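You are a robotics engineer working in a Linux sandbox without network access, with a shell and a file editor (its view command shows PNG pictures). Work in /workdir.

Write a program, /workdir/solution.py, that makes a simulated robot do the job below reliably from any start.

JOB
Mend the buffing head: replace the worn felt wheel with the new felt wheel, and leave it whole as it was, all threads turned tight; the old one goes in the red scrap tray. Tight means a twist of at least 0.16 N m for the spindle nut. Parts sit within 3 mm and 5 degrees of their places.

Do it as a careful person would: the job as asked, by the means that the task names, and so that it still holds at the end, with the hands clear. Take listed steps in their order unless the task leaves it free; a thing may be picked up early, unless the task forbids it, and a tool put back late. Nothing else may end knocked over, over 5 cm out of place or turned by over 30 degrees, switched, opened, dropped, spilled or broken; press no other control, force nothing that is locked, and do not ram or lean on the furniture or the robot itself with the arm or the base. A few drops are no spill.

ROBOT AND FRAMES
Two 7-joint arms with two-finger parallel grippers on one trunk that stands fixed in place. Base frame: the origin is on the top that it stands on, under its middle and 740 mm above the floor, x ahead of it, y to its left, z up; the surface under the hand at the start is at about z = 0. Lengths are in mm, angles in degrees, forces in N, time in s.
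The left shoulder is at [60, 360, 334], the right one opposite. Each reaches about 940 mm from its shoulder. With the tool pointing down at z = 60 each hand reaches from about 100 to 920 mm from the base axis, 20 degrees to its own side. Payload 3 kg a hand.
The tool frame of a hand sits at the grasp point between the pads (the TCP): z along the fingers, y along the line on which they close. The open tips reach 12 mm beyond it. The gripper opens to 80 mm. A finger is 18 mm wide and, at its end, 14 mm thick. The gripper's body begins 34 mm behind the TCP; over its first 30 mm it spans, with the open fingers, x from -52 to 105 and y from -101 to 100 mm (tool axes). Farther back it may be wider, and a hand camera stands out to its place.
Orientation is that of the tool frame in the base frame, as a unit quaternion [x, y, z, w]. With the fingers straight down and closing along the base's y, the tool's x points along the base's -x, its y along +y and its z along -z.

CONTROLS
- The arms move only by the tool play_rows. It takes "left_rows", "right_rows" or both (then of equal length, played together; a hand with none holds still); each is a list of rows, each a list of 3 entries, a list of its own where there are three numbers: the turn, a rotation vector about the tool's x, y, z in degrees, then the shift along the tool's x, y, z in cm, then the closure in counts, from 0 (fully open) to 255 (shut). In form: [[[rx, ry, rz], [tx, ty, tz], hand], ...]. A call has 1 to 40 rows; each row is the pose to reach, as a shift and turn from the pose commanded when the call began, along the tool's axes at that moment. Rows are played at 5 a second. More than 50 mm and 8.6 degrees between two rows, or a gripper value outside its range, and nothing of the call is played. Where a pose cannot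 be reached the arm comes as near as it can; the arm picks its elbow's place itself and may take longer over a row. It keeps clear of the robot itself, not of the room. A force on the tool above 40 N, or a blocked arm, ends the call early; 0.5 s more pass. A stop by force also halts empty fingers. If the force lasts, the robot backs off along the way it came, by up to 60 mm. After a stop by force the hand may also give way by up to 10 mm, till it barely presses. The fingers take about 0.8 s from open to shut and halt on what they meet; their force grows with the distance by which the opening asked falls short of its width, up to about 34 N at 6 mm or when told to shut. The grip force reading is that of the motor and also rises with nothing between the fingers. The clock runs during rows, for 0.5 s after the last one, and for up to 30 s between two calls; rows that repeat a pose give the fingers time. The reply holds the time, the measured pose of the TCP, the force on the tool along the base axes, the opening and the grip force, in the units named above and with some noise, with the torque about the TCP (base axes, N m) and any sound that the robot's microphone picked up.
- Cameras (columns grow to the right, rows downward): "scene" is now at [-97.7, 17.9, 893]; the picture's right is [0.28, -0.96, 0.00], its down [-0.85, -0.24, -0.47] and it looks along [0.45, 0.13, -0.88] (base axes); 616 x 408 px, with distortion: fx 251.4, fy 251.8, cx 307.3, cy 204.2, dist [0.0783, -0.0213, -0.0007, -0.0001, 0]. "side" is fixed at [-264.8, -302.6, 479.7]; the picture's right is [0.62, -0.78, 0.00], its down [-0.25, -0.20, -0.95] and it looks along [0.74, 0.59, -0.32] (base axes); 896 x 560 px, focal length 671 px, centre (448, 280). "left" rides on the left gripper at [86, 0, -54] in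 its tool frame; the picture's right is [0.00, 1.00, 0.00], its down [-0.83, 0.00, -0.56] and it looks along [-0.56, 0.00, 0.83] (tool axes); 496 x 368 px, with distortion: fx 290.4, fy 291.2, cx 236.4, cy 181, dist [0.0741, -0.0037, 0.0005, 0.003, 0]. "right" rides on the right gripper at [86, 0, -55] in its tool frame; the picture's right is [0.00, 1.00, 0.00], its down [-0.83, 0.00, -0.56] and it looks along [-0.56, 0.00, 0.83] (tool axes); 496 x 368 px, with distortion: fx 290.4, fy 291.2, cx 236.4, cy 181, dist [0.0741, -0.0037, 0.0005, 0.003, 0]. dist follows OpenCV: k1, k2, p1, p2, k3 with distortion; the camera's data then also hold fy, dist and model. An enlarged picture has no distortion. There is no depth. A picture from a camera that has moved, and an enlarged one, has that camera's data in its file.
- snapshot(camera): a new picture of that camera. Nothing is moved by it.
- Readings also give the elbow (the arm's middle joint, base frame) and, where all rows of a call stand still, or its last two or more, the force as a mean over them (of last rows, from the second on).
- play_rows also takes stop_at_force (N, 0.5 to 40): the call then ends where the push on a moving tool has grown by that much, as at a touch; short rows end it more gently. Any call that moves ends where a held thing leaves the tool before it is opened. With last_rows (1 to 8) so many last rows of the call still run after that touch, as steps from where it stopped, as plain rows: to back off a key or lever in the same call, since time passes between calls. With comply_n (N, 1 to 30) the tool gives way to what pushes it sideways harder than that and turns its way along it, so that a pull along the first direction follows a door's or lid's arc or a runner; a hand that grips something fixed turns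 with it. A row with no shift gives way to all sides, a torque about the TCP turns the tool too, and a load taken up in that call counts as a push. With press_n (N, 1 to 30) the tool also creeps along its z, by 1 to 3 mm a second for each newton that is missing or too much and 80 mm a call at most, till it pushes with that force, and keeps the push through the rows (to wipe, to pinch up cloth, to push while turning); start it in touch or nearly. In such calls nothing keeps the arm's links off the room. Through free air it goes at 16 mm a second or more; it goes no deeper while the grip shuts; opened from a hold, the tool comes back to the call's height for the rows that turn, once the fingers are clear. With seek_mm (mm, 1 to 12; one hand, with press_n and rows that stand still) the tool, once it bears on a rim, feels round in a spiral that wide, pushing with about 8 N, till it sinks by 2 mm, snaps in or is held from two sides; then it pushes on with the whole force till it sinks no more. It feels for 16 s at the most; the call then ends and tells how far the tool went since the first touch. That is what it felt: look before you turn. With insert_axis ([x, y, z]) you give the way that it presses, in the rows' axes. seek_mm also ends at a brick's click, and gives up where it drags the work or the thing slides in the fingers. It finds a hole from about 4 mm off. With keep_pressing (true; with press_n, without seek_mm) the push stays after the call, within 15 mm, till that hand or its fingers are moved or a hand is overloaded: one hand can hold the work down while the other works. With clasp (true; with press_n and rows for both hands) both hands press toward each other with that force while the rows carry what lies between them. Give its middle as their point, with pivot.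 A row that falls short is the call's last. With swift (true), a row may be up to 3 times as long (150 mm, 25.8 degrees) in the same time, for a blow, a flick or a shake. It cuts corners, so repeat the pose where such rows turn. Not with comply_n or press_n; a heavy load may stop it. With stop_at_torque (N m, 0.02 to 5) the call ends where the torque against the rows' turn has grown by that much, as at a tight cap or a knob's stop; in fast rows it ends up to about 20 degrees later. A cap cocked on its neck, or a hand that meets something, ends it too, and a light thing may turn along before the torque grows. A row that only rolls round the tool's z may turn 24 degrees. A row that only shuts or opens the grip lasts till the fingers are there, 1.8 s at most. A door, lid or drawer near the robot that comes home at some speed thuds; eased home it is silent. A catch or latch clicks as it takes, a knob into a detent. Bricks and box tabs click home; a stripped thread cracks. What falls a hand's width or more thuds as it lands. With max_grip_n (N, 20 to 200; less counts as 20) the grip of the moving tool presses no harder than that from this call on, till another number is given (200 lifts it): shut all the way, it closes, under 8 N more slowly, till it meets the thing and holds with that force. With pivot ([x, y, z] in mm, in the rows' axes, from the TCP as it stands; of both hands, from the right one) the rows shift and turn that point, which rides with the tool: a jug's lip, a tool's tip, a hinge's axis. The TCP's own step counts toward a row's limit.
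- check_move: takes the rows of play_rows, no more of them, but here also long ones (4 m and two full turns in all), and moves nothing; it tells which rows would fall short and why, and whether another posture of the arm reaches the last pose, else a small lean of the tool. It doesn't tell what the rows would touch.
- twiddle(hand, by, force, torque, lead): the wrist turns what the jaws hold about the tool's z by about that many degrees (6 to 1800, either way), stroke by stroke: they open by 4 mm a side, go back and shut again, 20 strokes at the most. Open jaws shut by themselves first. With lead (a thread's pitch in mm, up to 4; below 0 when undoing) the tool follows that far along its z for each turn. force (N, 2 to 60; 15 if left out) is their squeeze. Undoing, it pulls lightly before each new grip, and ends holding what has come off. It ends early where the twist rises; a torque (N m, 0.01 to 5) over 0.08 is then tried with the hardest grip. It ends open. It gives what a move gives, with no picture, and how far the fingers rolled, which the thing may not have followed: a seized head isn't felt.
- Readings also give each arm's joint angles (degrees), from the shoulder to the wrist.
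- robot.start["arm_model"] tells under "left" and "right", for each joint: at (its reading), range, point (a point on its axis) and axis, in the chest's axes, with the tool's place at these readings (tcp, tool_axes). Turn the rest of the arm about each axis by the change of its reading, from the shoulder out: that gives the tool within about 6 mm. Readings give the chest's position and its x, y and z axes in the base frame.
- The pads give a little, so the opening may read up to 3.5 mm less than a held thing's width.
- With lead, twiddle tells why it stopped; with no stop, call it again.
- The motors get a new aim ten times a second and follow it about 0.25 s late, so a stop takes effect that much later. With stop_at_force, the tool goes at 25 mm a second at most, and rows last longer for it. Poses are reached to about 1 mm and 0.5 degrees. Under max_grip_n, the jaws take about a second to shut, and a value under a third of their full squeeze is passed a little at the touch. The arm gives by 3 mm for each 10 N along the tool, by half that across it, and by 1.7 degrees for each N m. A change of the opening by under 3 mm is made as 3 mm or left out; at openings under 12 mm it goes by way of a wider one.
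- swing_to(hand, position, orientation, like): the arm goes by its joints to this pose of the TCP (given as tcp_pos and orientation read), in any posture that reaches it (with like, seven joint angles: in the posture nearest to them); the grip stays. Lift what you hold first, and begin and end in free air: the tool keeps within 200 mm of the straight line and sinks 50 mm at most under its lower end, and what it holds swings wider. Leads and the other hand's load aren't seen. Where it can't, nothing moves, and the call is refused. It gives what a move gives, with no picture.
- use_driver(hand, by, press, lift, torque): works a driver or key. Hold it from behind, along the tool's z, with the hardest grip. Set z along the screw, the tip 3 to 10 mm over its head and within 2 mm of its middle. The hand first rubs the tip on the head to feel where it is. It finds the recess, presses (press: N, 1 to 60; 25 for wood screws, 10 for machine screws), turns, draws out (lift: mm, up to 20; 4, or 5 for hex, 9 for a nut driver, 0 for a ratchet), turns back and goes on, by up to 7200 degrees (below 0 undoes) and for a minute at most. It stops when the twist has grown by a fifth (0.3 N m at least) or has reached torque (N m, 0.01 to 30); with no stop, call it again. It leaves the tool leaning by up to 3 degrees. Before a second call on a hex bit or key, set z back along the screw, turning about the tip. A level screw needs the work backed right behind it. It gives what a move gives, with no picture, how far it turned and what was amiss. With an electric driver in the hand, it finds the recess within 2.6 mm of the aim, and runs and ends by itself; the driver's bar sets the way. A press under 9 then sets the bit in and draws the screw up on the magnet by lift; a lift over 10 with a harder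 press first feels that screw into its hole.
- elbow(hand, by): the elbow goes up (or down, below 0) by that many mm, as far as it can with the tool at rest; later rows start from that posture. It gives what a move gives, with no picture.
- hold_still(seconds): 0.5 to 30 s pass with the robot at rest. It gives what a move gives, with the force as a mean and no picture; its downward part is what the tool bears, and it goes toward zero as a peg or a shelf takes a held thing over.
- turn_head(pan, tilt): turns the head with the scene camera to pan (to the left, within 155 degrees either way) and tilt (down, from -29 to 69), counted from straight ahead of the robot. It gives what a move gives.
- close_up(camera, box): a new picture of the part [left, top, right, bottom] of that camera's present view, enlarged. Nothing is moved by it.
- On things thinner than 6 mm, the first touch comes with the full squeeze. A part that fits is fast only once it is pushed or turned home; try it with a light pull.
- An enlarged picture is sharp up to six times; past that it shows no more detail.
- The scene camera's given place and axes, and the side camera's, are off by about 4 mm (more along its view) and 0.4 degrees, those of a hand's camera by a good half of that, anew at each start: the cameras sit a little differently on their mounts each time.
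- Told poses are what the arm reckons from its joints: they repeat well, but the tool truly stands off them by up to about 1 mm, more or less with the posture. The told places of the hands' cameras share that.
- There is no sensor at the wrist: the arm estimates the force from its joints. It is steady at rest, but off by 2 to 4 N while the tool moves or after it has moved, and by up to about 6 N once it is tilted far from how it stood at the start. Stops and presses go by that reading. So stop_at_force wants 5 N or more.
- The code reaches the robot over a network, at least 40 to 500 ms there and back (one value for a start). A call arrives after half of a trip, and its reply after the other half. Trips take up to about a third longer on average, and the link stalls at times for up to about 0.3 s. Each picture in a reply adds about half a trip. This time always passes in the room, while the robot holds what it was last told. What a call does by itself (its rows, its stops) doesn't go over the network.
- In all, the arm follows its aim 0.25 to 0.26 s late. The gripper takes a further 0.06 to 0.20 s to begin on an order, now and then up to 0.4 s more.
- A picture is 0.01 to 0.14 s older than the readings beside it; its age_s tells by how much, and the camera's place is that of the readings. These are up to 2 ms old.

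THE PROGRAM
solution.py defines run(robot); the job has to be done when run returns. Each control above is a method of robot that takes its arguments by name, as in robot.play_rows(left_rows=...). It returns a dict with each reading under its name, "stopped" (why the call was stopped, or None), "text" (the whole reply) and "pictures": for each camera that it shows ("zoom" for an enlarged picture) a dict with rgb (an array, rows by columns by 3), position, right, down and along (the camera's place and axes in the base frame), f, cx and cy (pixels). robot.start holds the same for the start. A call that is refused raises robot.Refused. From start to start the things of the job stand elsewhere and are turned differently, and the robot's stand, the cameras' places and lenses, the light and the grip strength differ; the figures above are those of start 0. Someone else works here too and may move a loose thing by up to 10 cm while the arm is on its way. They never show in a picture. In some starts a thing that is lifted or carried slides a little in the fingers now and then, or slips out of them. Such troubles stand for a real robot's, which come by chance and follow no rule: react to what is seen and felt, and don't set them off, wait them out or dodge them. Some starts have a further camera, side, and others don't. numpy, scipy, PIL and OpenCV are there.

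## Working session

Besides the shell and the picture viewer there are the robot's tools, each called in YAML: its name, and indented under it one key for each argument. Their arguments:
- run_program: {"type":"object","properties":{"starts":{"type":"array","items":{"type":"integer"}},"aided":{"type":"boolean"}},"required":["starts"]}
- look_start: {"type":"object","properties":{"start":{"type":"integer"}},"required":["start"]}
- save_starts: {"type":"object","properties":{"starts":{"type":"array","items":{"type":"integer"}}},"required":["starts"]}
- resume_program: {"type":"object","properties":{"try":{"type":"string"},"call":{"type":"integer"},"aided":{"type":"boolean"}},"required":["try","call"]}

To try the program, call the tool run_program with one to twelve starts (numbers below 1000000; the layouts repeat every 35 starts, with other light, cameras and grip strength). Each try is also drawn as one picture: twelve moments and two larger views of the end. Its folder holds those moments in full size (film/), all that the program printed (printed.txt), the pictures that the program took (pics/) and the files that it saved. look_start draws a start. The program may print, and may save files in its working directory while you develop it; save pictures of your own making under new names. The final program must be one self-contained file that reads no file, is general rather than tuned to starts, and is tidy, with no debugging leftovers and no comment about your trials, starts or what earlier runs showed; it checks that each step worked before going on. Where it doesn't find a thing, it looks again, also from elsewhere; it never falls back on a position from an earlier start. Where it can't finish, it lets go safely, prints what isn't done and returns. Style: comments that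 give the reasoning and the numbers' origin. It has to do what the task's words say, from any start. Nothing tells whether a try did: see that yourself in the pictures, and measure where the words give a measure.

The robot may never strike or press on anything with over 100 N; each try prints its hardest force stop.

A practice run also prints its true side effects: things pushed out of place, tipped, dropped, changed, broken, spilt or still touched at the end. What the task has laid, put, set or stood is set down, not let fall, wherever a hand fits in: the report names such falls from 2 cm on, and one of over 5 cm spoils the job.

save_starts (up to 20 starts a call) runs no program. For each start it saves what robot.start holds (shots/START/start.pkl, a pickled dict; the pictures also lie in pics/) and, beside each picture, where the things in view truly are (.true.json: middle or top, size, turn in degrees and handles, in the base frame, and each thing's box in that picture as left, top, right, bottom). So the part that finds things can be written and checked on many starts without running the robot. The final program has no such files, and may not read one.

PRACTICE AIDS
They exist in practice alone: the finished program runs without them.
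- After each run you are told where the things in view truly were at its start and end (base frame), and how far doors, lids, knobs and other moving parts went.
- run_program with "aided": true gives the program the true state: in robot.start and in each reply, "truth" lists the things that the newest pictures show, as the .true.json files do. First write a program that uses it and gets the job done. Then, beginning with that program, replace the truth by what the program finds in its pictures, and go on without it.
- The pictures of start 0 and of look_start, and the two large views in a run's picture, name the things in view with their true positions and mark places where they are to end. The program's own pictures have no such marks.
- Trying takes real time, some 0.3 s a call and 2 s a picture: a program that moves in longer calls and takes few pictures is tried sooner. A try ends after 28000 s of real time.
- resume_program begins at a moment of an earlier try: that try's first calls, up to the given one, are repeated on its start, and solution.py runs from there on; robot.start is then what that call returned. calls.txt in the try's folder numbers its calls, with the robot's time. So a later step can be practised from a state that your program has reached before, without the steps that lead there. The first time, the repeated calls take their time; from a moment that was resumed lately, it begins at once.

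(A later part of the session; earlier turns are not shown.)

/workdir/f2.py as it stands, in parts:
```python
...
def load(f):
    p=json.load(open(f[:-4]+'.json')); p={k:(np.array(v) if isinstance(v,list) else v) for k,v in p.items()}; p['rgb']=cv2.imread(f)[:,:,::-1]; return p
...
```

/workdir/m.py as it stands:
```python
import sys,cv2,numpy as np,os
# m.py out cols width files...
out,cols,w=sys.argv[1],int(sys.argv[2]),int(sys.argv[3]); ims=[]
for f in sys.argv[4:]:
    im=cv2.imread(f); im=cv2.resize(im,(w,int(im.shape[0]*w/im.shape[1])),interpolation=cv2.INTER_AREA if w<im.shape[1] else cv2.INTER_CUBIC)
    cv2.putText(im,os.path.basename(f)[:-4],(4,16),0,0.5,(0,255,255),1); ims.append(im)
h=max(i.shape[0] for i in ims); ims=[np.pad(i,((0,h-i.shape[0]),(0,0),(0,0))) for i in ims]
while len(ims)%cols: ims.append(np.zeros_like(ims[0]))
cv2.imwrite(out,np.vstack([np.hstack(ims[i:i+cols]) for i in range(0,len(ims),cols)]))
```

```bash
cd /workdir && ls runs/007_start0/pics | grep png | tr '\n' ' '; cat runs/007_start0/printed.txt | cut -c1-260 | head -120; cat e4.py | head -80
```

```text
029_zoom.png 034_zoom.png 037_zoom.png 044_zoom.png 050_zoom.png 053_zoom.png 060_zoom.png 065_zoom.png 072_zoom.png 073_left.png 074_zoom.png 076_zoom.png 078_zoom.png 081_zoom.png 087_zoom.png 091_zoom.png 093_zoom.png 096_zoom.png 097_zoom.png swing [365. 210. 240.] t 200.1 right [343.6, 212.0, 188.4] [0.866, -0.5, -0.008, 0.0] F [2.0, 0.8, -0.1] T [-0.06, 0.27, -0.02] w 31.2 30.3 J [49.0, 25.7, 15.8, 106.3, -7.8, 49.1, -51.6] STOP stopped (right hand): the force on the tool passed its limit at 47 N
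go [365. 210. 230.] t 202.4 right [365.6, 209.7, 229.5] [-0.5, 0.866, 0.001, -0.002] F [0.4, -0.8, -1.3] T [-0.01, 0.06, 0.03] w 30.8 28.5 J [55.3, 23.0, 7.2, 102.8, -3.2, 54.6, 3.8]   ["right joints allow a turn about the tool's z of: [120.0, -240.0]", 'stops
go [420. -60. 230.] t 204.4 right [419.6, -60.6, 228.8] [-0.501, 0.865, 0.001, -0.002] F [1.3, 1.3, -0.5] T [-0.12, 0.13, -0.09] w 30.8 28.5 J [39.8, -4.9, 0.0, 141.1, 0.2, 44.0, -20.5]   ["right joints allow a turn about the tool's z of: [140.0, -190.0]", 'st
   T spindle nut [419.0, -61.0, 221.0] 88.0 43
go [420. -60.  25.] t 206.3 right [419.4, -60.8, 24.2] [-0.5, 0.866, 0.001, 0.0] F [0.5, 0.9, 1.1] T [-0.04, 0.01, -0.13] w 30.8 28.5 J [41.6, 25.2, -1.4, 141.2, 2.8, 13.7, -22.3]   ["right joints allow a turn about the tool's z of: [180.0, -230.0]", 'stops so
go [420. -60.  13.] t 207.4 right [419.3, -60.8, 23.9] [-0.5, 0.866, 0.001, 0.0] F [1.7, 0.2, 2.3] T [-0.02, 0.19, -0.11] w 30.8 28.0 J [41.6, 25.2, -1.3, 141.2, 2.7, 13.7, -22.3] STOP stopped in row 2 (right hand): the force on the tool changed by as much as 
go [419.3 -60.8  23.9] t 208.9 right [419.3, -60.8, 23.9] [-0.5, 0.866, 0.001, 0.0] F [2.3, 0.6, 0.9] T [-0.01, 0.18, -0.11] w 55.0 0.1 J [41.6, 25.2, -1.3, 141.2, 2.7, 13.7, -22.3]   ["right joints allow a turn about the tool's z of: [180.0, -230.0]", 'stops 
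go [420. -60.  70.] t 209.9 right [420.1, -59.5, 69.8] [-0.5, 0.866, 0.001, 0.0] F [0.9, 1.2, -1.5] T [0.01, -0.01, -0.16] w 55.0 0.0 J [41.9, 17.6, -1.8, 142.7, 1.8, 19.7, -21.5]   ["right joints allow a turn about the tool's z of: [180.0, -230.0]", 'stops so
   T spindle nut [416.0, -66.0, 8.0] 94.0 0
go [420. -60. 230.] t 211.4 right [419.7, -59.5, 230.0] [-0.5, 0.866, 0.001, 0.0] F [2.5, -0.1, -2.9] T [0.04, 0.24, -0.12] w 55.0 0.0 J [41.3, -5.0, -1.4, 141.0, -0.1, 43.9, -20.1]   ["right joints allow a turn about the tool's z of: [140.0, -190.0]", 'stops 
go [365. 210. 230.] t 213.4 right [365.7, 210.9, 229.3] [-0.499, 0.866, -0.001, -0.001] F [1.3, 1.0, 0.4] T [-0.12, -0.04, -0.08] w 59.7 0.0 J [56.0, 23.2, 6.5, 102.4, -3.2, 54.7, 3.9]   ["right joints allow a turn about the tool's z of: [120.0, -240.0]", 'sto
go [365.  210.  165.5] t 214.8 right [365.2, 210.7, 165.0] [-0.5, 0.866, 0.001, 0.0] F [2.7, 0.0, 0.3] T [0.03, 0.25, 0.0] w 59.7 0.0 J [55.9, 28.3, 6.5, 104.8, -4.1, 47.0, 4.4]   ["right joints allow a turn about the tool's z of: [140.0, -240.0]", 'stops so f
go [365.  210.  165.5] t 216.5 right [365.1, 210.7, 165.1] [-0.5, 0.866, 0.001, 0.0] F [2.7, -0.5, 0.8] T [0.08, 0.24, -0.01] w 39.0 33.9 J [55.9, 28.3, 6.5, 104.8, -4.1, 47.0, 4.4]   ["right joints allow a turn about the tool's z of: [140.0, -240.0]", 'stops 
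go [365.  210.  215.5] t 218.5 right [365.5, 210.9, 215.3] [-0.5, 0.866, 0.001, 0.0] F [1.2, 0.8, 0.2] T [-0.05, -0.06, -0.14] w 39.0 34.0 J [55.4, 24.1, 7.1, 103.3, -3.5, 52.7, 4.1]   ["right joints allow a turn about the tool's z of: [120.0, -240.0]", 'stops
go [365. 210. 230.] t 219.3 right [365.5, 210.7, 229.1] [-0.5, 0.866, 0.001, 0.0] F [4.1, 0.1, -0.8] T [0.04, 0.36, -0.06] w 39.0 34.1 J [55.3, 23.1, 7.3, 102.7, -3.4, 54.4, 4.0]   ["right joints allow a turn about the tool's z of: [120.0, -240.0]", 'stops so 
go [330. -70. 230.] t 222.2 right [330.9, -68.4, 230.6] [-0.5, 0.866, 0.001, 0.0] F [1.1, 0.6, -0.2] T [-0.08, 0.07, -0.16] w 39.0 34.0 J [47.4, -17.0, -0.3, 153.7, 0.0, 43.3, -12.9]   ["right joints allow a turn about the tool's z of: [140.0, -240.0]", 'stops
   T clamping flange [330.0, -69.0, 222.0] -90.0 0
go [330.  -70.   23.5] t 224.1 right [330.1, -69.0, 24.0] [-0.499, 0.866, 0.001, 0.0] F [0.6, 0.3, 1.0] T [-0.06, 0.02, -0.12] w 39.0 33.8 J [46.5, 19.8, 0.4, 153.9, -0.6, 6.3, -12.4]   ["right joints allow a turn about the tool's z of: [180.0, -250.0]", 'stop
go [330.  -70.   11.5] t 225.9 right [330.5, -68.4, 13.2] [-0.5, 0.866, 0.001, -0.001] F [2.9, 1.6, 0.9] T [-0.07, 0.22, 0.02] w 39.0 34.2 J [46.5, 22.1, 0.4, 153.1, -0.7, 4.8, -12.4] STOP stopped in row 5 (right hand): the force on the tool changed by as much
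go [330.5 -68.4  13.2] t 228.3 right [330.1, -69.7, 13.1] [-0.5, 0.866, 0.001, 0.0] F [1.2, 0.7, -1.0] T [0.03, 0.1, -0.03] w 60.1 0.1 J [46.4, 22.0, 0.4, 153.3, -0.7, 4.6, -12.5]   ["right joints allow a turn about the tool's z of: [180.0, -250.0]", 'stops so
go [330. -70.  70.] t 229.2 right [328.9, -71.2, 69.5] [-0.5, 0.866, 0.001, 0.0] F [2.1, 0.9, 0.5] T [-0.16, 0.14, -0.1] w 60.1 0.0 J [45.6, 10.1, 1.2, 156.4, -0.5, 13.4, -12.6]   ["right joints allow a turn about the tool's z of: [180.0, -240.0]", 'stops so f
   T clamping flange [330.0, -69.0, 5.0] -90.0 0
go [330. -70. 230.] t 230.7 right [328.6, -70.8, 229.7] [-0.499, 0.866, 0.002, 0.001] F [2.7, 1.8, -0.7] T [-0.02, 0.3, -0.08] w 60.1 0.0 J [44.7, -17.6, 2.5, 154.4, 1.3, 43.1, -13.8]   ["right joints allow a turn about the tool's z of: [140.0, -240.0]", 'stop
go [365. 210. 230.] t 232.9 right [364.9, 208.8, 229.4] [-0.5, 0.866, 0.0, -0.001] F [0.9, 0.4, -0.1] T [-0.01, 0.01, 0.0] w 78.0 0.0 J [54.5, 22.9, 8.2, 103.0, -3.9, 54.5, 4.3]   ["right joints allow a turn about the tool's z of: [120.0, -240.0]", 'stops so f
go [365. 210. 149.] t 234.6 right [365.1, 209.1, 148.3] [-0.5, 0.866, 0.001, 0.0] F [0.7, 1.3, 0.3] T [-0.02, -0.06, 0.02] w 78.0 0.0 J [54.6, 29.8, 7.8, 105.4, -5.4, 45.1, 5.2]   ["right joints allow a turn about the tool's z of: [140.0, -240.0]", 'stops so f
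go [365. 210. 149.] t 236.2 right [365.1, 209.1, 148.4] [-0.5, 0.866, 0.001, 0.0] F [0.8, 1.4, 0.3] T [-0.04, -0.03, 0.01] w 57.3 34.1 J [54.6, 29.8, 7.8, 105.4, -5.4, 45.1, 5.2]   ["right joints allow a turn about the tool's z of: [140.0, -240.0]", 'stops so 
go [365. 210. 199.] t 238.2 right [365.1, 209.4, 198.2] [-0.5, 0.866, 0.001, 0.0] F [1.9, 2.0, -0.6] T [-0.19, 0.09, -0.13] w 57.3 33.7 J [54.0, 25.4, 8.6, 104.3, -4.6, 50.6, 4.8]   ["right joints allow a turn about the tool's z of: [120.0, -240.0]", 'stops so
go [365. 210. 230.] t 239.0 right [364.9, 209.1, 229.4] [-0.5, 0.866, 0.001, 0.0] F [1.7, 0.6, 0.6] T [-0.05, 0.15, -0.11] w 57.3 34.0 J [53.7, 22.8, 9.0, 103.2, -4.2, 54.2, 4.5]   ["right joints allow a turn about the tool's z of: [120.0, -240.0]", 'stops so 
go [230. -60. 230.] t 241.3 right [228.9, -61.3, 229.2] [-0.5, 0.866, 0.0, 0.001] F [2.0, 0.0, -0.5] T [0.06, 0.19, -0.02] w 57.3 33.9 J [54.2, -27.7, 7.0, 163.0, 4.7, 44.5, -2.9]   ["right joints allow a turn about the tool's z of: [160.0, -250.0]", 'stops so
   T cotton mop [229.0, -61.0, 224.0] -90.0 0
go [230. -60.  25.] t 243.2 right [230.3, -60.6, 24.2] [-0.5, 0.866, 0.001, 0.0] F [0.3, -0.8, 0.5] T [0.12, -0.09, -0.08] w 57.3 34.0 J [56.3, 16.5, 0.9, 162.6, -12.3, 0.9, 9.5]   ["right joints allow a turn about the tool's z of: [170.0, -260.0]", 'stops so 
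go [230. -60.  13.] t 244.9 right [229.1, -60.8, 14.5] [-0.5, 0.866, 0.001, 0.0] F [2.6, 0.5, 1.3] T [0.09, 0.17, -0.01] w 57.3 34.0 J [57.8, 18.8, -0.5, 162.0, -12.5, -1.0, 9.8] STOP stopped in row 4 (right hand): the force on the tool changed by as much as w
go [229.1 -60.8  14.5] t 246.5 right [229.1, -60.8, 14.5] [-0.5, 0.866, 0.001, 0.0] F [2.5, 0.5, 1.4] T [0.1, 0.16, -0.02] w 78.4 0.1 J [57.8, 18.8, -0.5, 162.0, -12.5, -1.0, 9.8]   ["right joints allow a turn about the tool's z of: [170.0, -260.0]", 'stops so
go [230. -60.  70.] t 247.6 right [230.7, -59.8, 69.7] [-0.5, 0.866, 0.001, 0.0] F [2.9, -0.1, -1.0] T [-0.03, 0.16, -0.06] w 78.4 0.0 J [48.0, 5.3, 10.8, 165.0, -5.5, 9.7, 4.2]   ["right joints allow a turn about the tool's z of: [120.0, -260.0]", 'stops so f
   T cotton mop [230.0, -60.0, 9.0] -90.0 0
go [230. -60. 230.] t 249.1 right [230.6, -59.2, 230.1] [-0.5, 0.866, 0.002, 0.002] F [1.8, 0.3, 0.1] T [0.01, -0.12, -0.04] w 78.4 0.0 J [49.0, -27.8, 12.7, 162.6, 8.5, 44.6, -5.8]   ["right joints allow a turn about the tool's z of: [160.0, -250.0]", 'stops 
go [ 400. -250.  350.] t 251.3 right [400.0, -250.2, 350.1] [-0.5, 0.866, 0.002, 0.001] F [2.2, 0.8, 0.2] T [-0.19, 0.06, -0.13] w 78.4 0.0 J [31.8, -36.1, -12.5, 149.3, -7.7, 66.2, -35.3]   ["right joints allow a turn about the tool's z of: [200.0, -220.0]", 
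swing [365. 210. 300.] t 253.2 left [364.8, 209.3, 299.7] [0.541, 0.775, 0.186, -0.268] F [2.4, 4.1, -1.2] T [-0.28, 0.36, 0.31] w 80.0 0.1 J [30.4, -13.9, 7.0, 138.3, -18.0, 88.7, -27.4]   ['stops so far: 1, the hardest at 47 N']
go [365. 210. 290.] t 254.5 left [365.4, 211.0, 290.5] [0.545, 0.773, 0.188, -0.266] F [2.2, 3.2, -2.3] T [-0.14, 0.39, 0.25] w 49.9 0.2 J [30.3, -13.5, 6.9, 139.3, -18.4, 87.1, -27.4]   ["left joints allow a turn about the tool's z of: [180.0, -150.0]", 'stop
go [365. 210. 210.] t 255.5 left [365.2, 210.2, 209.5] [0.545, 0.772, 0.189, -0.267] F [3.2, 3.5, -1.5] T [-0.27, 0.48, 0.29] w 49.9 0.0 J [29.6, -5.3, 7.1, 143.9, -20.1, 75.4, -22.7]   ["left joints allow a turn about the tool's z of: [180.0, -140.0]", 'stops
go [365.7 208.1 135. ] t 259.5 left [366.1, 208.0, 135.5] [0.545, 0.773, 0.188, -0.266] F [1.9, 3.6, -1.6] T [-0.32, 0.35, 0.2] w 49.9 0.1 J [29.0, 5.0, 7.0, 145.1, -23.2, 64.8, -17.7]   ["left joints allow a turn about the tool's z of: [190.0, -130.0]", 'stop
go [365.7 208.1 135. ] t 260.8 left [366.0, 208.0, 135.5] [0.545, 0.773, 0.188, -0.266] F [2.1, 3.7, -1.7] T [-0.33, 0.37, 0.22] w 22.6 34.3 J [29.0, 5.0, 7.0, 145.2, -23.2, 64.7, -17.7]   ["left joints allow a turn about the tool's z of: [190.0, -130.0]", 'st
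go [365.7 208.1 215. ] t 263.5 left [365.5, 209.0, 215.5] [0.545, 0.773, 0.188, -0.266] F [2.7, 3.3, -2.1] T [-0.09, 0.36, 0.16] w 22.6 34.0 J [29.2, -6.0, 7.7, 143.6, -19.8, 76.1, -23.1]   ["left joints allow a turn about the tool's z of: [180.0, -140.0]", 's
go [350.  60. 215.] t 265.0 left [349.3, 60.2, 215.5] [0.545, 0.773, 0.188, -0.266] F [1.3, 4.3, -3.1] T [-0.19, 0.21, 0.22] w 22.6 34.1 J [36.3, 8.9, 15.5, 124.6, -13.4, 83.8, -12.1]   ["left joints allow a turn about the tool's z of: [200.0, -130.0]", 'stops
   T spacer collar [349.0, 62.0, 206.0] -88.0 2
go [350.  60.  27.] t 266.7 left [349.8, 60.2, 27.1] [0.545, 0.773, 0.188, -0.266] F [2.4, 3.3, -2.2] T [-0.25, 0.45, 0.31] w 22.6 33.5 J [39.4, 32.0, 10.8, 124.3, -20.2, 62.6, -4.4]   ["left joints allow a turn about the tool's z of: [230.0, -160.0]", 'stops 
go [350.  60.  15.] t 268.3 left [350.4, 60.1, 18.2] [0.545, 0.773, 0.188, -0.266] F [2.7, 2.2, -1.1] T [-0.11, 0.44, 0.38] w 22.6 33.8 J [39.5, 33.3, 10.6, 123.8, -20.5, 61.8, -4.1] STOP stopped in row 4 (left hand): the force on the tool changed by as much a
go [350.4  60.1  18.2] t 270.2 left [350.4, 60.1, 18.2] [0.545, 0.773, 0.188, -0.266] F [2.7, 2.4, -1.5] T [-0.1, 0.43, 0.37] w 49.5 0.0 J [39.5, 33.3, 10.6, 123.8, -20.5, 61.8, -4.1]   ["left joints allow a turn about the tool's z of: [230.0, -160.0]", 'stops
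go [350.  60.  70.] t 271.2 left [349.5, 60.3, 69.6] [0.545, 0.773, 0.187, -0.265] F [2.6, 3.2, -0.9] T [-0.28, 0.4, 0.22] w 49.5 0.0 J [38.6, 25.9, 12.0, 125.9, -18.4, 66.6, -6.1]   ["left joints allow a turn about the tool's z of: [230.0, -130.0]", 'stops so
   T spacer collar [350.0, 62.0, 8.0] -88.0 0
go [350.  60. 230.] t 272.7 left [349.1, 61.2, 230.0] [0.546, 0.773, 0.186, -0.265] F [2.0, 2.7, -1.7] T [-0.14, 0.37, 0.3] w 49.5 0.0 J [37.1, 7.3, 14.6, 124.3, -12.9, 85.4, -12.9]   ["left joints allow a turn about the tool's z of: [190.0, -130.0]", 'stops s
go [365. 210. 210.] t 274.2 left [363.6, 210.7, 209.3] [0.545, 0.773, 0.186, -0.266] F [2.1, 1.4, -2.0] T [-0.12, 0.2, 0.31] w 79.6 0.0 J [29.0, -5.7, 7.8, 144.3, -19.9, 75.0, -22.8]   ["left joints allow a turn about the tool's z of: [180.0, -140.0]", 'stops 
go [365.7 208.1 113. ] t 278.8 left [364.8, 208.5, 112.3] [0.545, 0.773, 0.188, -0.266] F [1.7, 3.7, -1.6] T [-0.25, 0.41, 0.33] w 79.6 0.1 J [28.3, 8.4, 7.4, 145.3, -24.5, 61.6, -15.9]   ["left joints allow a turn about the tool's z of: [190.0, -130.0]", 'sto
go [365.7 208.1 113. ] t 280.5 left [365.0, 208.6, 112.3] [0.545, 0.773, 0.187, -0.265] F [1.9, 3.4, -1.6] T [-0.21, 0.41, 0.31] w 54.2 33.7 J [28.2, 8.4, 7.4, 145.3, -24.5, 61.6, -15.9]   ["left joints allow a turn about the tool's z of: [190.0, -130.0]", 'st
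   T worn felt wheel [365.0, 210.0, 108.0] -89.0 0
go [365.7 208.1 213. ] t 283.9 left [364.8, 208.9, 212.7] [0.545, 0.773, 0.187, -0.265] F [2.8, 2.5, -1.9] T [-0.18, 0.36, 0.29] w 54.2 33.8 J [28.5, -5.8, 8.5, 143.9, -19.7, 75.5, -23.0]   ["left joints allow a turn about the tool's z of: [180.0, -140.0]", 's
   T worn felt wheel [364.0, 210.0, 208.0] -89.0 0
def run(robot):
    L=Arm(robot,'left'); R=Arm(robot,'right'); R.grip=255
    S=np.array([365,210,0.]); Z=np.array([0,0,1.])
    swing(R,S+240*Z,ori(60),[62,27,0,104,0,48,2]); R.go(S+230*Z,ori(60))
    def park(A,xy,z,w,name):
        A.go([*xy,A.p[2]]); tr(hz(robot,A,A.p,40),name)
        A.go([*xy,z+10]); A.go([*xy,z-2],step=3,stop_at_force=6)
        A.go(grip=cnt(w),hold=2); A.go([*xy,70]); tr(hz(robot,A,[*xy,10],40),name)
        A.go([*xy,230])
    park(R,[420,-60],15,55,'spindle nut')
    for name,z,d,xy,zt in (('clamping flange',165.5,40,[330,-70],13.5),('cotton mop',149,58,[230,-60],15)):
        R.go(S+230*Z,grip=cnt(min(80,d+20)))
        hz(robot,R,S+165*Z,35)
        R.go(S+z*Z,step=20); R.go(grip=255)
        R.go(S+(z+50)*Z,step=8)
        R.go(S+230*Z)
        park(R,xy,zt,min(80,d+20),name)
    R.go([400,-250,350])
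    T=ori(-70,38); f=np.array([np.cos(np.radians(110)),np.sin(np.radians(110)),0])
    swing(L,S+[0,0,300],T,[35,-30,0,145,-25,80,-15]); L.go(S+[0,0,290],T,grip=cnt(50))
    L.go(S+210*Z); hz(robot,L,S+177*Z,30); robot.snapshot(camera='left')
    zoom(robot,'side',SIDE,[365,210,150],60)
    L.go(S+135*Z-2*f,step=5,stop_at_force=8)
    zoom(robot,'side',SIDE,[365,210,150],60)
    L.go(grip=255); hz(robot,L,L.p,40)
    L.go(L.p+80*Z,step=8)
    park(L,[350,60],17,50,'spacer collar')
    L.go(S+210*Z,grip=0)
    L.go(S+113*Z-2*f,step=5,stop_at_force=8)
    zoom(robot,'side',SIDE,[365,210,150],60)
    L.go(grip=255); tr(hz(robot,L,L.p,40),'worn felt wheel')
    L.go(L.p+100*Z,step=8)
    zoom(robot,'side',SIDE,[365,210,150],60)
    tr(hz(robot,L,L.p,40),'worn felt wheel')
```

View /workdir/start0/pics/000_scene.png

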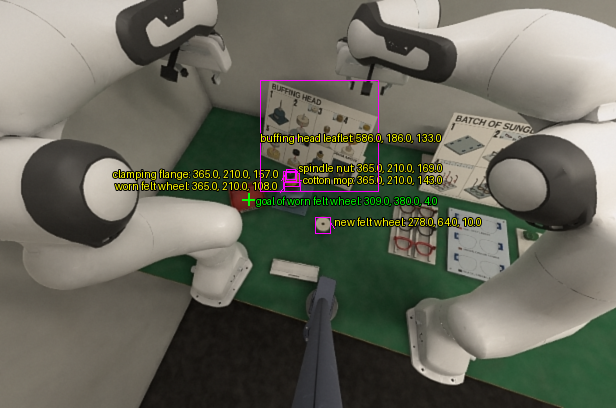

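```bash
cd /workdir && python m.py v/a.png 5 400 $(ls runs/007_start0/pics/*.png); python m.py v/b.png 4 496 shots/{0,5,12,17,22,30}/pics/000_{left,right}.png; python - <<'E'
import pickle
d=pickle.load(open('/workdir/shots/0/start.pkl','rb'))
print(d.keys()); print(d['text'][:3000]); 
for c,p in d['pictures'].items(): print(c,{k:(v.shape if hasattr(v,'shape') and v.ndim>1 else v) for k,v in p.items()})
print(d['arm_model']['left'])
E
```

```text
dict_keys(['stopped', 'text', 't', 'left_tcp_pos', 'left_orientation', 'left_force', 'left_ft_torque', 'left_gripper_width', 'left_gripper_force', 'left_joint angles', 'left_elbow', 'right_tcp_pos', 'right_orientation', 'right_force', 'right_ft_torque', 'right_gripper_width', 'right_gripper_force', 'right_joint angles', 'right_elbow', 'chest position', 'chest axes', 'head pan, tilt', 'pictures', 'arm_model'])
t: 0.0
left_tcp_pos: [429.1, 468.1, 437.3]
left_orientation: [0.0, 1.0, 0.0, 0.0]
left_force: [0.0, 0.0, 0.0]
left_ft_torque: [0.0, 0.0, 0.0]
left_gripper_width: 80.0
left_gripper_force: 0.0
left_joint angles: [-8.3, -32.0, -6.4, 134.1, -3.5, 77.7, -13.0]
left_elbow: [-37.9, 355.1, 645.2]
right_tcp_pos: [581.0, 26.0, 380.6]
right_orientation: [0.0, 1.0, 0.0, 0.0]
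right_force: [0.0, 0.0, 0.0]
right_ft_torque: [0.0, 0.0, 0.0]
right_gripper_width: 80.0
right_gripper_force: 0.0
right_joint angles: [32.4, 16.5, 4.9, 89.4, -1.4, 74.1, 37.4]
right_elbow: [199.0, -264.0, 614.0]
chest position: [-0.1, -0.0, 334.0]
chest axes: [[1.0, -0.0002, 0.0], [0.0002, 1.0, 0.0], [0.0, 0.0, 1.0]]
head pan, tilt: [16.1, 62.1]
scene {'position': array([-97.7,  17.9, 893. ]), 'right': array([ 0.2763, -0.9611,  0.    ]), 'down': array([-0.8494, -0.2442, -0.4678]), 'along': array([ 0.4496,  0.1293, -0.8838]), 'f': 251.4, 'cx': 307.3, 'cy': 204.2, 'fy': 251.8, 'dist': array([ 0.0783, -0.0213, -0.0007, -0.0001,  0.    ]), 'model': 'radial', 'age_s': 0.022, 'rgb': (408, 616, 3)}
right {'position': array([494.9,  26.7, 436. ]), 'right': array([4.e-04, 1.e+00, 5.e-04]), 'down': array([ 8.267e-01, -6.000e-04,  5.626e-01]), 'along': array([ 5.626e-01,  2.000e-04, -8.267e-01]), 'f': 290.4, 'cx': 236.4, 'cy': 181.0, 'fy': 291.2, 'dist': array([ 0.0741, -0.0037,  0.0005,  0.003 ,  0.    ]), 'model': 'radial', 'age_s': 0.032, 'rgb': (368, 496, 3)}
left {'position': array([343. , 469.1, 490.9]), 'right': array([6.e-04, 1.e+00, 7.e-04]), 'down': array([ 0.8264, -0.0009,  0.5631]), 'along': array([ 5.631e-01,  2.000e-04, -8.264e-01]), 'f': 290.4, 'cx': 236.4, 'cy': 181.0, 'fy': 291.2, 'dist': array([ 0.0741, -0.0037,  0.0005,  0.003 ,  0.    ]), 'model': 'radial', 'age_s': 0.047, 'rgb': (368, 496, 3)}
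side {'position': array([-264.8, -302.6,  479.7]), 'right': array([ 0.6211, -0.7838,  0.    ]), 'down': array([-0.2507, -0.1986, -0.9475]), 'along': array([ 0.7426,  0.5884, -0.3198]), 'f': 670.8, 'cx': 448.0, 'cy': 280.0, 'age_s': 0.04, 'rgb': (560, 896, 3)}
{'at': [-8.29, -32.02, -6.44, 134.15, -3.5, 77.72, -13.04], 'range': [[-164.0, 164.0], [-99.0, 99.0], [-164.0, 164.0], [6.0, 174.0], [-164.0, 164.0], [-33.0, 179.0], [-209.0, 119.0]], 'point': [[60.0, 360.0, 0.0], [60.0, 360.0, 0.0], [-105.8, 335.8, 268.0], [-38.4, 355.0, 311.4], [343.2, 448.4, 310.3], [343.2, 448.4, 310.3], [428.9, 468.2, 203.3]], 'axis': [[0.0, 0.0, -1.0], [-0.1442, 0.9895, 0.0], [0.5247, 0.0765, -0.8479], [-0.2374, 0.9696, -0.0595], [-0.9521, -0.2201, 0.2125], [-0.2252, 0.9743, 0.0001], [-0.0002, -0.0002, 1.0]], 'slides': [False, False, False, False, False, False, False], 'tcp': [428.9, 468.2, 103.3], 'tool_axes': [[-1.0, 0.0004, -0.0002], [0.0004, 1.0, 0.0002], [0.0002, 0.0002, -1.0]]}
```

View /workdir/v/a.png

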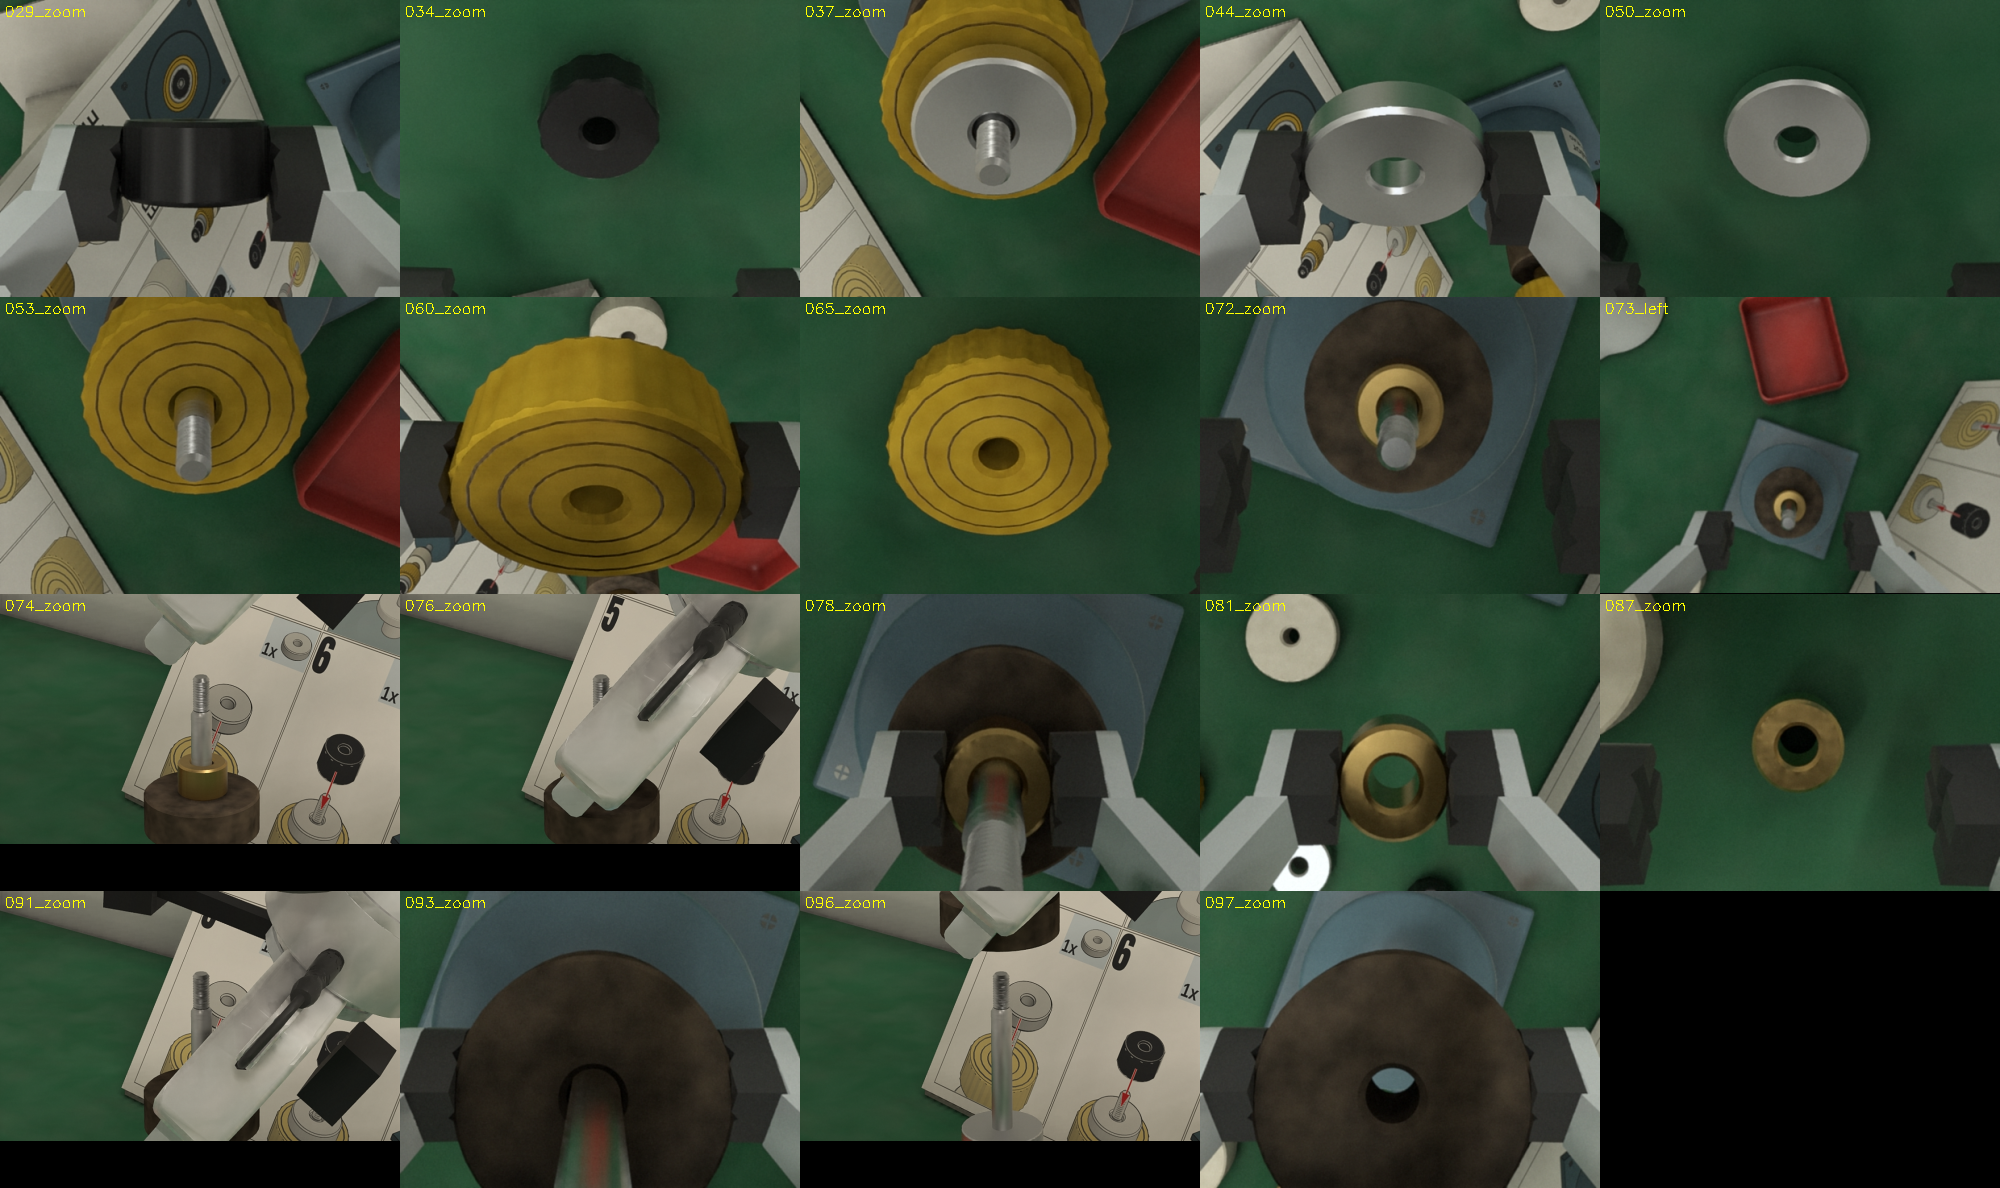

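View /workdir/v/b.png

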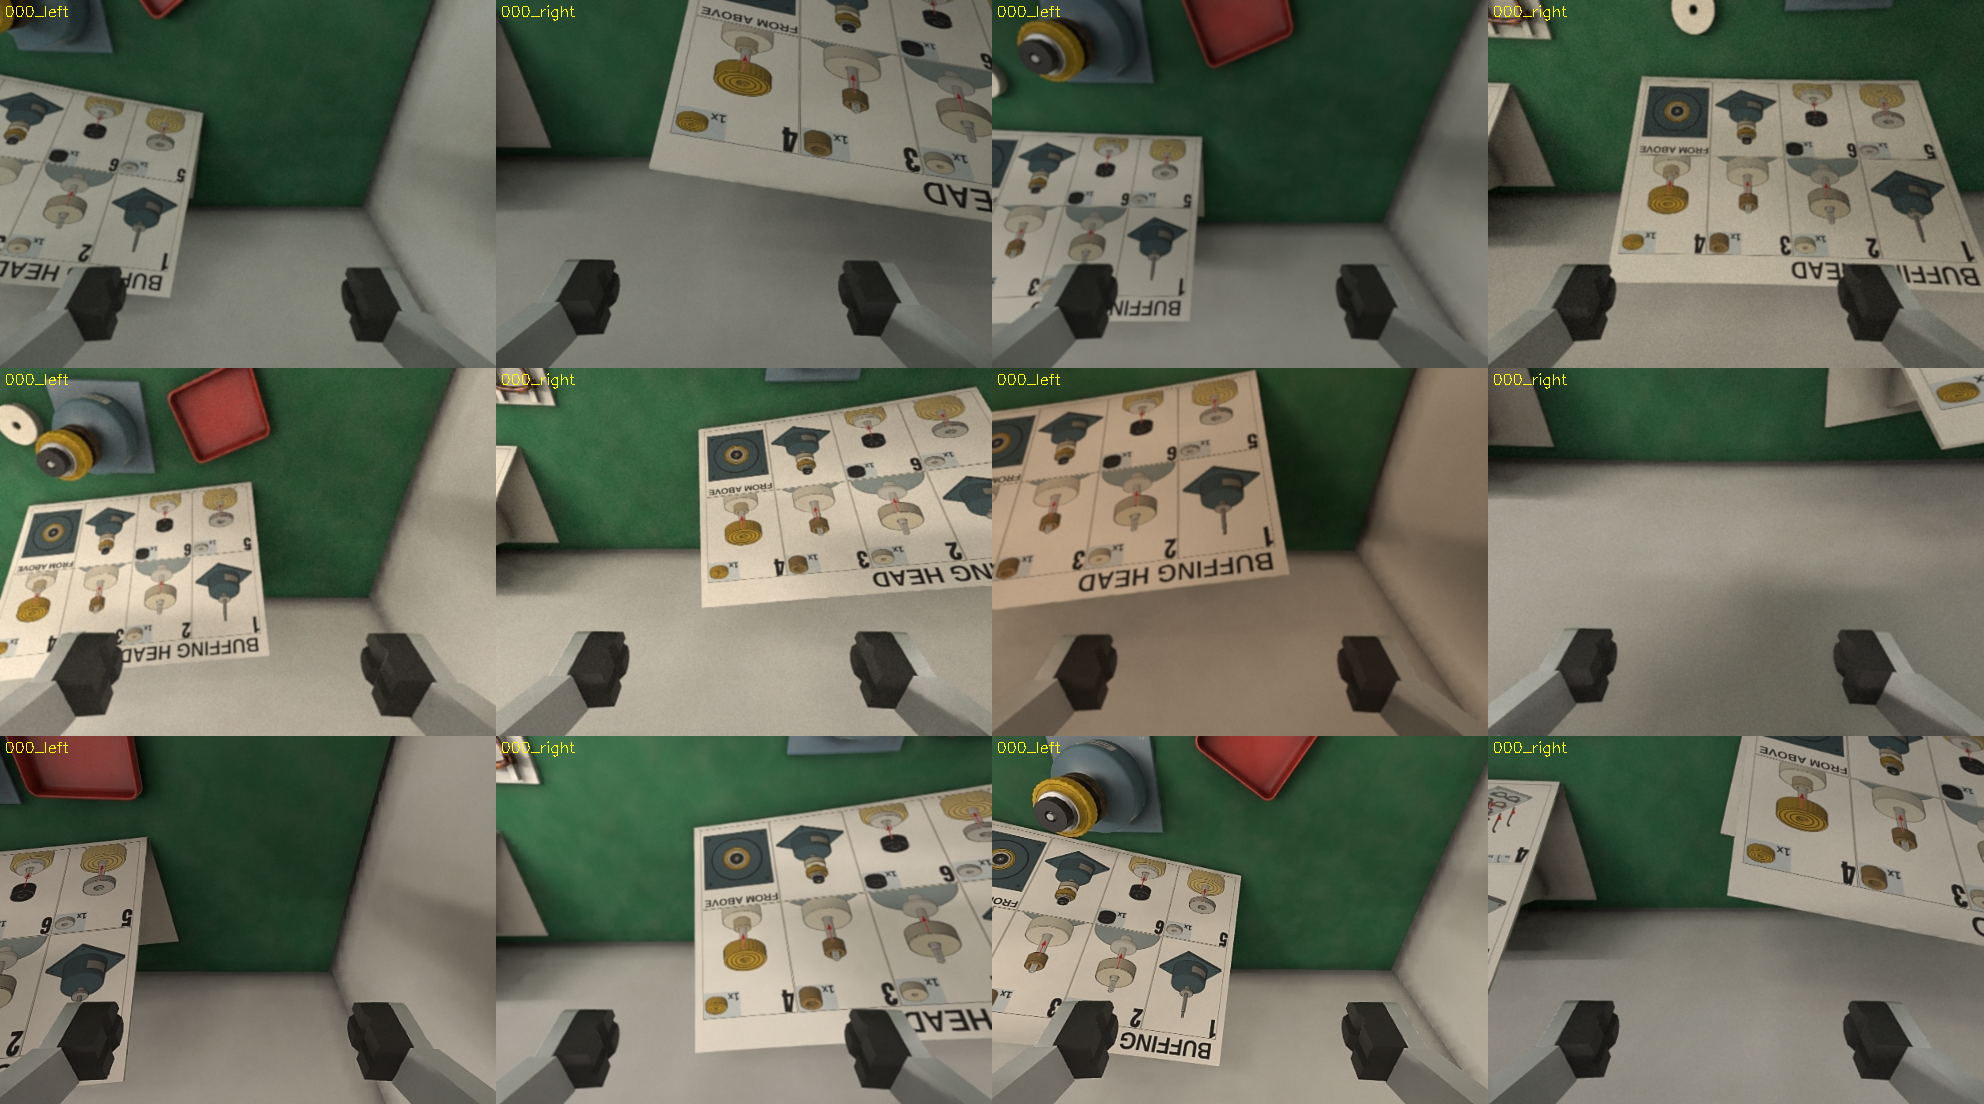

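```bash
cd /workdir && cat > c2.py <<'E'
from f2 import *
def tone(rgb):
    f=cv2.GaussianBlur(rgb.astype(np.float32),(0,0),1)+3
    return np.dstack([np.log(f[...,0]/f[...,1]),np.log(f[...,2]/f[...,1]),np.log(f.mean(2))])
D='runs/007_start0/pics/'
# picture, montage-space points (400 px wide)
S=[('034','nut',[(165,130),(230,130),(200,160)]),('029','nut',[(150,160),(230,170)]),('037','flange',[(140,130),(240,130),(190,80)]),('044','flange',[(140,170),(250,170),(190,140)]),('050','flange',[(150,135),(245,135),(195,100)]),
('053','mop',[(130,100),(255,120),(195,45)]),('065','mop',[(125,160),(260,160),(198,218)]),('072','worn',[(125,100),(270,100),(200,30)]),('072','collar',[(167,112),(235,112),(200,76)]),('072','housing',[(80,90),(320,90)]),('072','plate',[(40,140),(280,230)]),('081','collar',[(152,190),(236,190),(192,143)]),('081','new',[(60,40),(120,40),(90,70)]),('081','flange',[(80,275),(120,270)]),('087','collar',[(160,152),(236,152),(198,113)]),('097','worn',[(100,200),(290,200),(190,100)]),('093','worn',[(100,200),(290,200),(190,100)]),('097','pad',[(30,200),(360,200)])]
for f,n,pts in S:
    p=load(D+f+'_zoom.png'); T=tone(p['rgb']); k=T.shape[1]/400
    g=(T[...,0]<-.3)&(T[...,1]<-.12); m=np.median(T[g],0)
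    print(f,n,'mat',np.round(m,2),'%.2f'%g.mean(),[np.round(T[int(y*k),int(x*k)]-m-[.59,.37,0],2).tolist() for x,y in pts])
E
python c2.py; cat runs/009_start0/printed.txt | cut -c1-420 | head -30; ls runs/010_start0; tail -5 runs/010_start0/calls.txt | cut -c1-300
```

```text
034 nut mat [-0.59 -0.38  4.09] 0.88 [[0.01, -0.05, -0.38], [0.0, -0.04, -0.48], [0.01, -0.04, -0.33]]
029 nut mat [-0.62 -0.39  3.93] 0.15 [[0.03, -0.03, -0.28], [0.03, -0.05, -0.55]]
037 flange mat [-0.6  -0.4   3.95] 0.41 [[0.02, -0.05, 0.85], [0.01, -0.05, 0.81], [0.01, -0.04, 0.65]]
044 flange mat [-0.59 -0.38  4.01] 0.27 [[-0.0, -0.06, 0.69], [0.0, -0.06, 0.63], [-0.0, -0.06, 0.45]]
050 flange mat [-0.61 -0.4   3.9 ] 0.86 [[0.02, -0.04, 0.84], [0.03, -0.03, 0.92], [0.02, -0.04, 0.76]]
053 mop mat [-0.61 -0.4   3.84] 0.42 [[0.25, -1.23, 0.58], [0.25, -1.28, 0.51], [0.28, -1.33, 0.08]]
065 mop mat [-0.62 -0.41  3.84] 0.68 [[0.28, -0.93, 0.34], [0.26, -1.32, 0.63], [0.24, -1.23, 0.75]]
072 worn mat [-0.62 -0.4   3.81] 0.35 [[0.2, -0.19, 0.06], [0.17, -0.22, -0.1], [0.16, -0.21, 0.01]]
072 collar mat [-0.62 -0.4   3.81] 0.35 [[0.19, -0.49, 1.06], [0.22, -0.5, 0.62], [0.18, -0.47, 1.13]]
072 housing mat [-0.62 -0.4   3.81] 0.35 [[-0.19, 0.06, 0.65], [-0.2, 0.05, 0.39]]
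072 plate mat [-0.62 -0.4   3.81] 0.35 [[0.03, -0.12, -0.09], [-0.16, 0.05, 0.48]]
081 collar mat [-0.59 -0.39  3.98] 0.54 [[0.18, -0.49, 0.67], [0.22, -0.72, -0.4], [0.15, -0.5, 0.93]]
081 new mat [-0.59 -0.39  3.98] 0.54 [[0.02, -0.11, 1.15], [0.02, -0.11, 1.15], [0.03, -0.11, 1.17]]
081 flange mat [-0.59 -0.39  3.98] 0.54 [[-0.05, -0.05, 0.78], [-0.02, 0.02, 1.57]]
087 collar mat [-0.59 -0.4   3.87] 0.74 [[0.18, -0.5, 0.51], [0.2, -0.52, 0.48], [0.18, -0.52, 0.57]]
097 worn mat [-0.6  -0.38  4.06] 0.21 [[0.14, -0.2, -0.27], [0.15, -0.21, -0.28], [0.13, -0.24, -0.21]]
093 worn mat [-0.59 -0.39  4.  ] 0.12 [[0.14, -0.23, -0.54], [0.15, -0.21, -0.39], [0.15, -0.25, -0.36]]
097 pad mat [-0.6  -0.38  4.06] 0.21 [[-0.0, -0.04, -0.09], [0.01, -0.03, -0.05]]
go [365. 210. 225.] t 196.9 [364.9, 210.4, 225.5] rot [ 0.2 -0.1 -0. ] F [1.6, 0.8, -1.2] w 31.2 30.1   
go [365. 210. 225.] t 199.4 [365.3, 210.9, 226.0] rot [-0.1 -0.   0.5] F [2.2, 1.4, -1.2] w 31.2 29.9   
go [365. 210. 225.] t 202.2 [365.0, 210.3, 225.8] rot [0.2 0.  0.5] F [1.6, 0.8, -0.6] w 31.2 30.4   
[32.0, 26.8, 33.6, 103.0, -17.2, 54.9, -48.4]
go [365. 210. 200.] t 203.1 [364.7, 210.4, 200.3] rot [ 0.3 -0.   0.1] F [1.6, -0.2, -0.1] w 31.2 30.4   
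   T spindle nut [365.0, 210.0, 193.0] 152.0 1
go [365. 210. 180.] t 205.8 [365.0, 210.3, 184.3] rot [0. 0. 0.] F [2.4, 1.3, 2.5] w 31.2 29.7 STOP stopped in row 10 (right hand): the force on the tool changed by as mu 
   T spindle nut [365.0, 210.0, 177.0] 152.0 0
twiddle{'hand': 'right', 'by': 1800, 'force': 30, 'lead': 1.25, 'torque': 0.25} t 271.6 [365.2, 209.6, 180.9] rot [0. 0. 0.] F [2.4, 0.1, 0.1] w 48.4 0.1   ['fingers rolled: 1060.0', 'strokes: 7']
[57.4, 26.6, 5.0, 104.9, -4.2, 48.4, 104.4] [0.11, 0.11, -0.01]
   T spindle nut [365.0, 210.0, 173.0] 173.0 0
twiddle{'hand': 'right', 'by': 1800, 'force': 30, 'lead': 1.25, 'torque': 0.25} t 337.5 [364.7, 209.8, 177.5] rot [0. 0. 0.] F [1.4, 1.4, 1.0] w 48.0 0.0   ['fingers rolled: 900.0', 'strokes: 6']
[57.3, 26.9, 5.1, 105.0, -4.0, 47.9, 104.6] [-0.09, 0.18, -0.08]
   T spindle nut [365.0, 210.0, 170.0] -6.0 0
twiddle{'hand': 'right', 'by': 1800, 'force': 30, 'lead': 1.25, 'torque': 0.25} t 373.0 [364.9, 210.0, 177.0] rot [0. 0. 0.] F [1.6, 1.1, 0.1] w 48.4 0.1 STOP the twist at the wrist rose to the torque asked for ['fingers rolled: 184.0', 'strokes: 4']
[33.9, 30.9, 31.2, 104.2, -20.7, 50.3, -40.9] [-0.09, 0.22, -0.12]
   T spindle nut [365.0, 210.0, 169.0] 159.0 0
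t: 373.0
left_tcp_pos: [399.6, 520.0, 450.0]
left_orientation: [0.0, 1.0, 0.0, 0.0]
left_force: [1.0, 0.2, 0.3]
left_mean force: [0.89, 0.27, 0.21]
left_ft_torque: [-0.02, 0.05, 0.05]
left_gripper_width: 80.0
left_gripper_force: 0.0
left_joint angles: [-10.9, -34.2, -11.1, 133.4, -6.3, 80.3, -19.1]
left_elbow: [-51.8, 355.0, 641.0]
right_tcp_pos: [364.9, 210.0, 177.0]
right_orientation: [0.847, -0.532, 0.003, -0.002]
right_force: [1.6, 1.1, 0.1]
calls.txt
film
film.png
pics
printed.txt
solution.py
72 414.4 s play_rows
73 415.6 s play_rows
74 416.7 s play_rows
75 417.9 s play_rows
76 418.0 s close_up
```

save_starts:
  starts: [100,217,338,459,571,692,813,934,1055,1176,1297,1418,2539,3660,4781,5902,7023,8144,9265,10386]

```text
shots/100: start.pkl, pics/000_scene.true.json, pics/000_right.true.json, pics/000_left.true.json, pics/000_side.true.json
shots/217: start.pkl, pics/000_scene.true.json, pics/000_right.true.json, pics/000_left.true.json, pics/000_side.true.json
shots/338: start.pkl, pics/000_scene.true.json, pics/000_right.true.json, pics/000_left.true.json, pics/000_side.true.json
shots/459: start.pkl, pics/000_scene.true.json, pics/000_right.true.json, pics/000_left.true.json, pics/000_side.true.json
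shots/571: start.pkl, pics/000_scene.true.json, pics/000_right.true.json, pics/000_left.true.json, pics/000_side.true.json
shots/692: start.pkl, pics/000_scene.true.json, pics/000_right.true.json, pics/000_left.true.json, pics/000_side.true.json
shots/813: start.pkl, pics/000_scene.true.json, pics/000_right.true.json, pics/000_left.true.json, pics/000_side.true.json
shots/934: start.pkl, pics/000_scene.true.json, pics/000_right.true.json, pics/000_left.true.json, pics/000_side.true.json
shots/1055: start.pkl, pics/000_scene.true.json, pics/000_right.true.json, pics/000_left.true.json, pics/000_side.true.json
shots/1176: start.pkl, pics/000_scene.true.json, pics/000_right.true.json, pics/000_left.true.json, pics/000_side.true.json
shots/1297: start.pkl, pics/000_scene.true.json, pics/000_right.true.json, pics/000_left.true.json, pics/000_side.true.json
shots/1418: start.pkl, pics/000_scene.true.json, pics/000_right.true.json, pics/000_left.true.json, pics/000_side.true.json
shots/2539: start.pkl, pics/000_scene.true.json, pics/000_right.true.json, pics/000_left.true.json, pics/000_side.true.json
shots/3660: start.pkl, pics/000_scene.true.json, pics/000_right.true.json, pics/000_left.true.json, pics/000_side.true.json
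shots/4781: start.pkl, pics/000_scene.true.json, pics/000_right.true.json, pics/000_left.true.json, pics/000_side.true.json
shots/5902: start.pkl, pics/000_scene.true.json, pics/000_right.true.json, pics/000_left.true.json, pics/000_side.true.json
shots/7023: start.pkl, pics/000_scene.true.json, pics/000_right.true.json, pics/000_left.true.json, pics/000_side.true.json
shots/8144: start.pkl, pics/000_scene.true.json, pics/000_right.true.json, pics/000_left.true.json, pics/000_side.true.json
shots/9265: start.pkl, pics/000_scene.true.json, pics/000_right.true.json, pics/000_left.true.json, pics/000_side.true.json
shots/10386: start.pkl, pics/000_scene.true.json, pics/000_right.true.json, pics/000_left.true.json, pics/000_side.true.json
```

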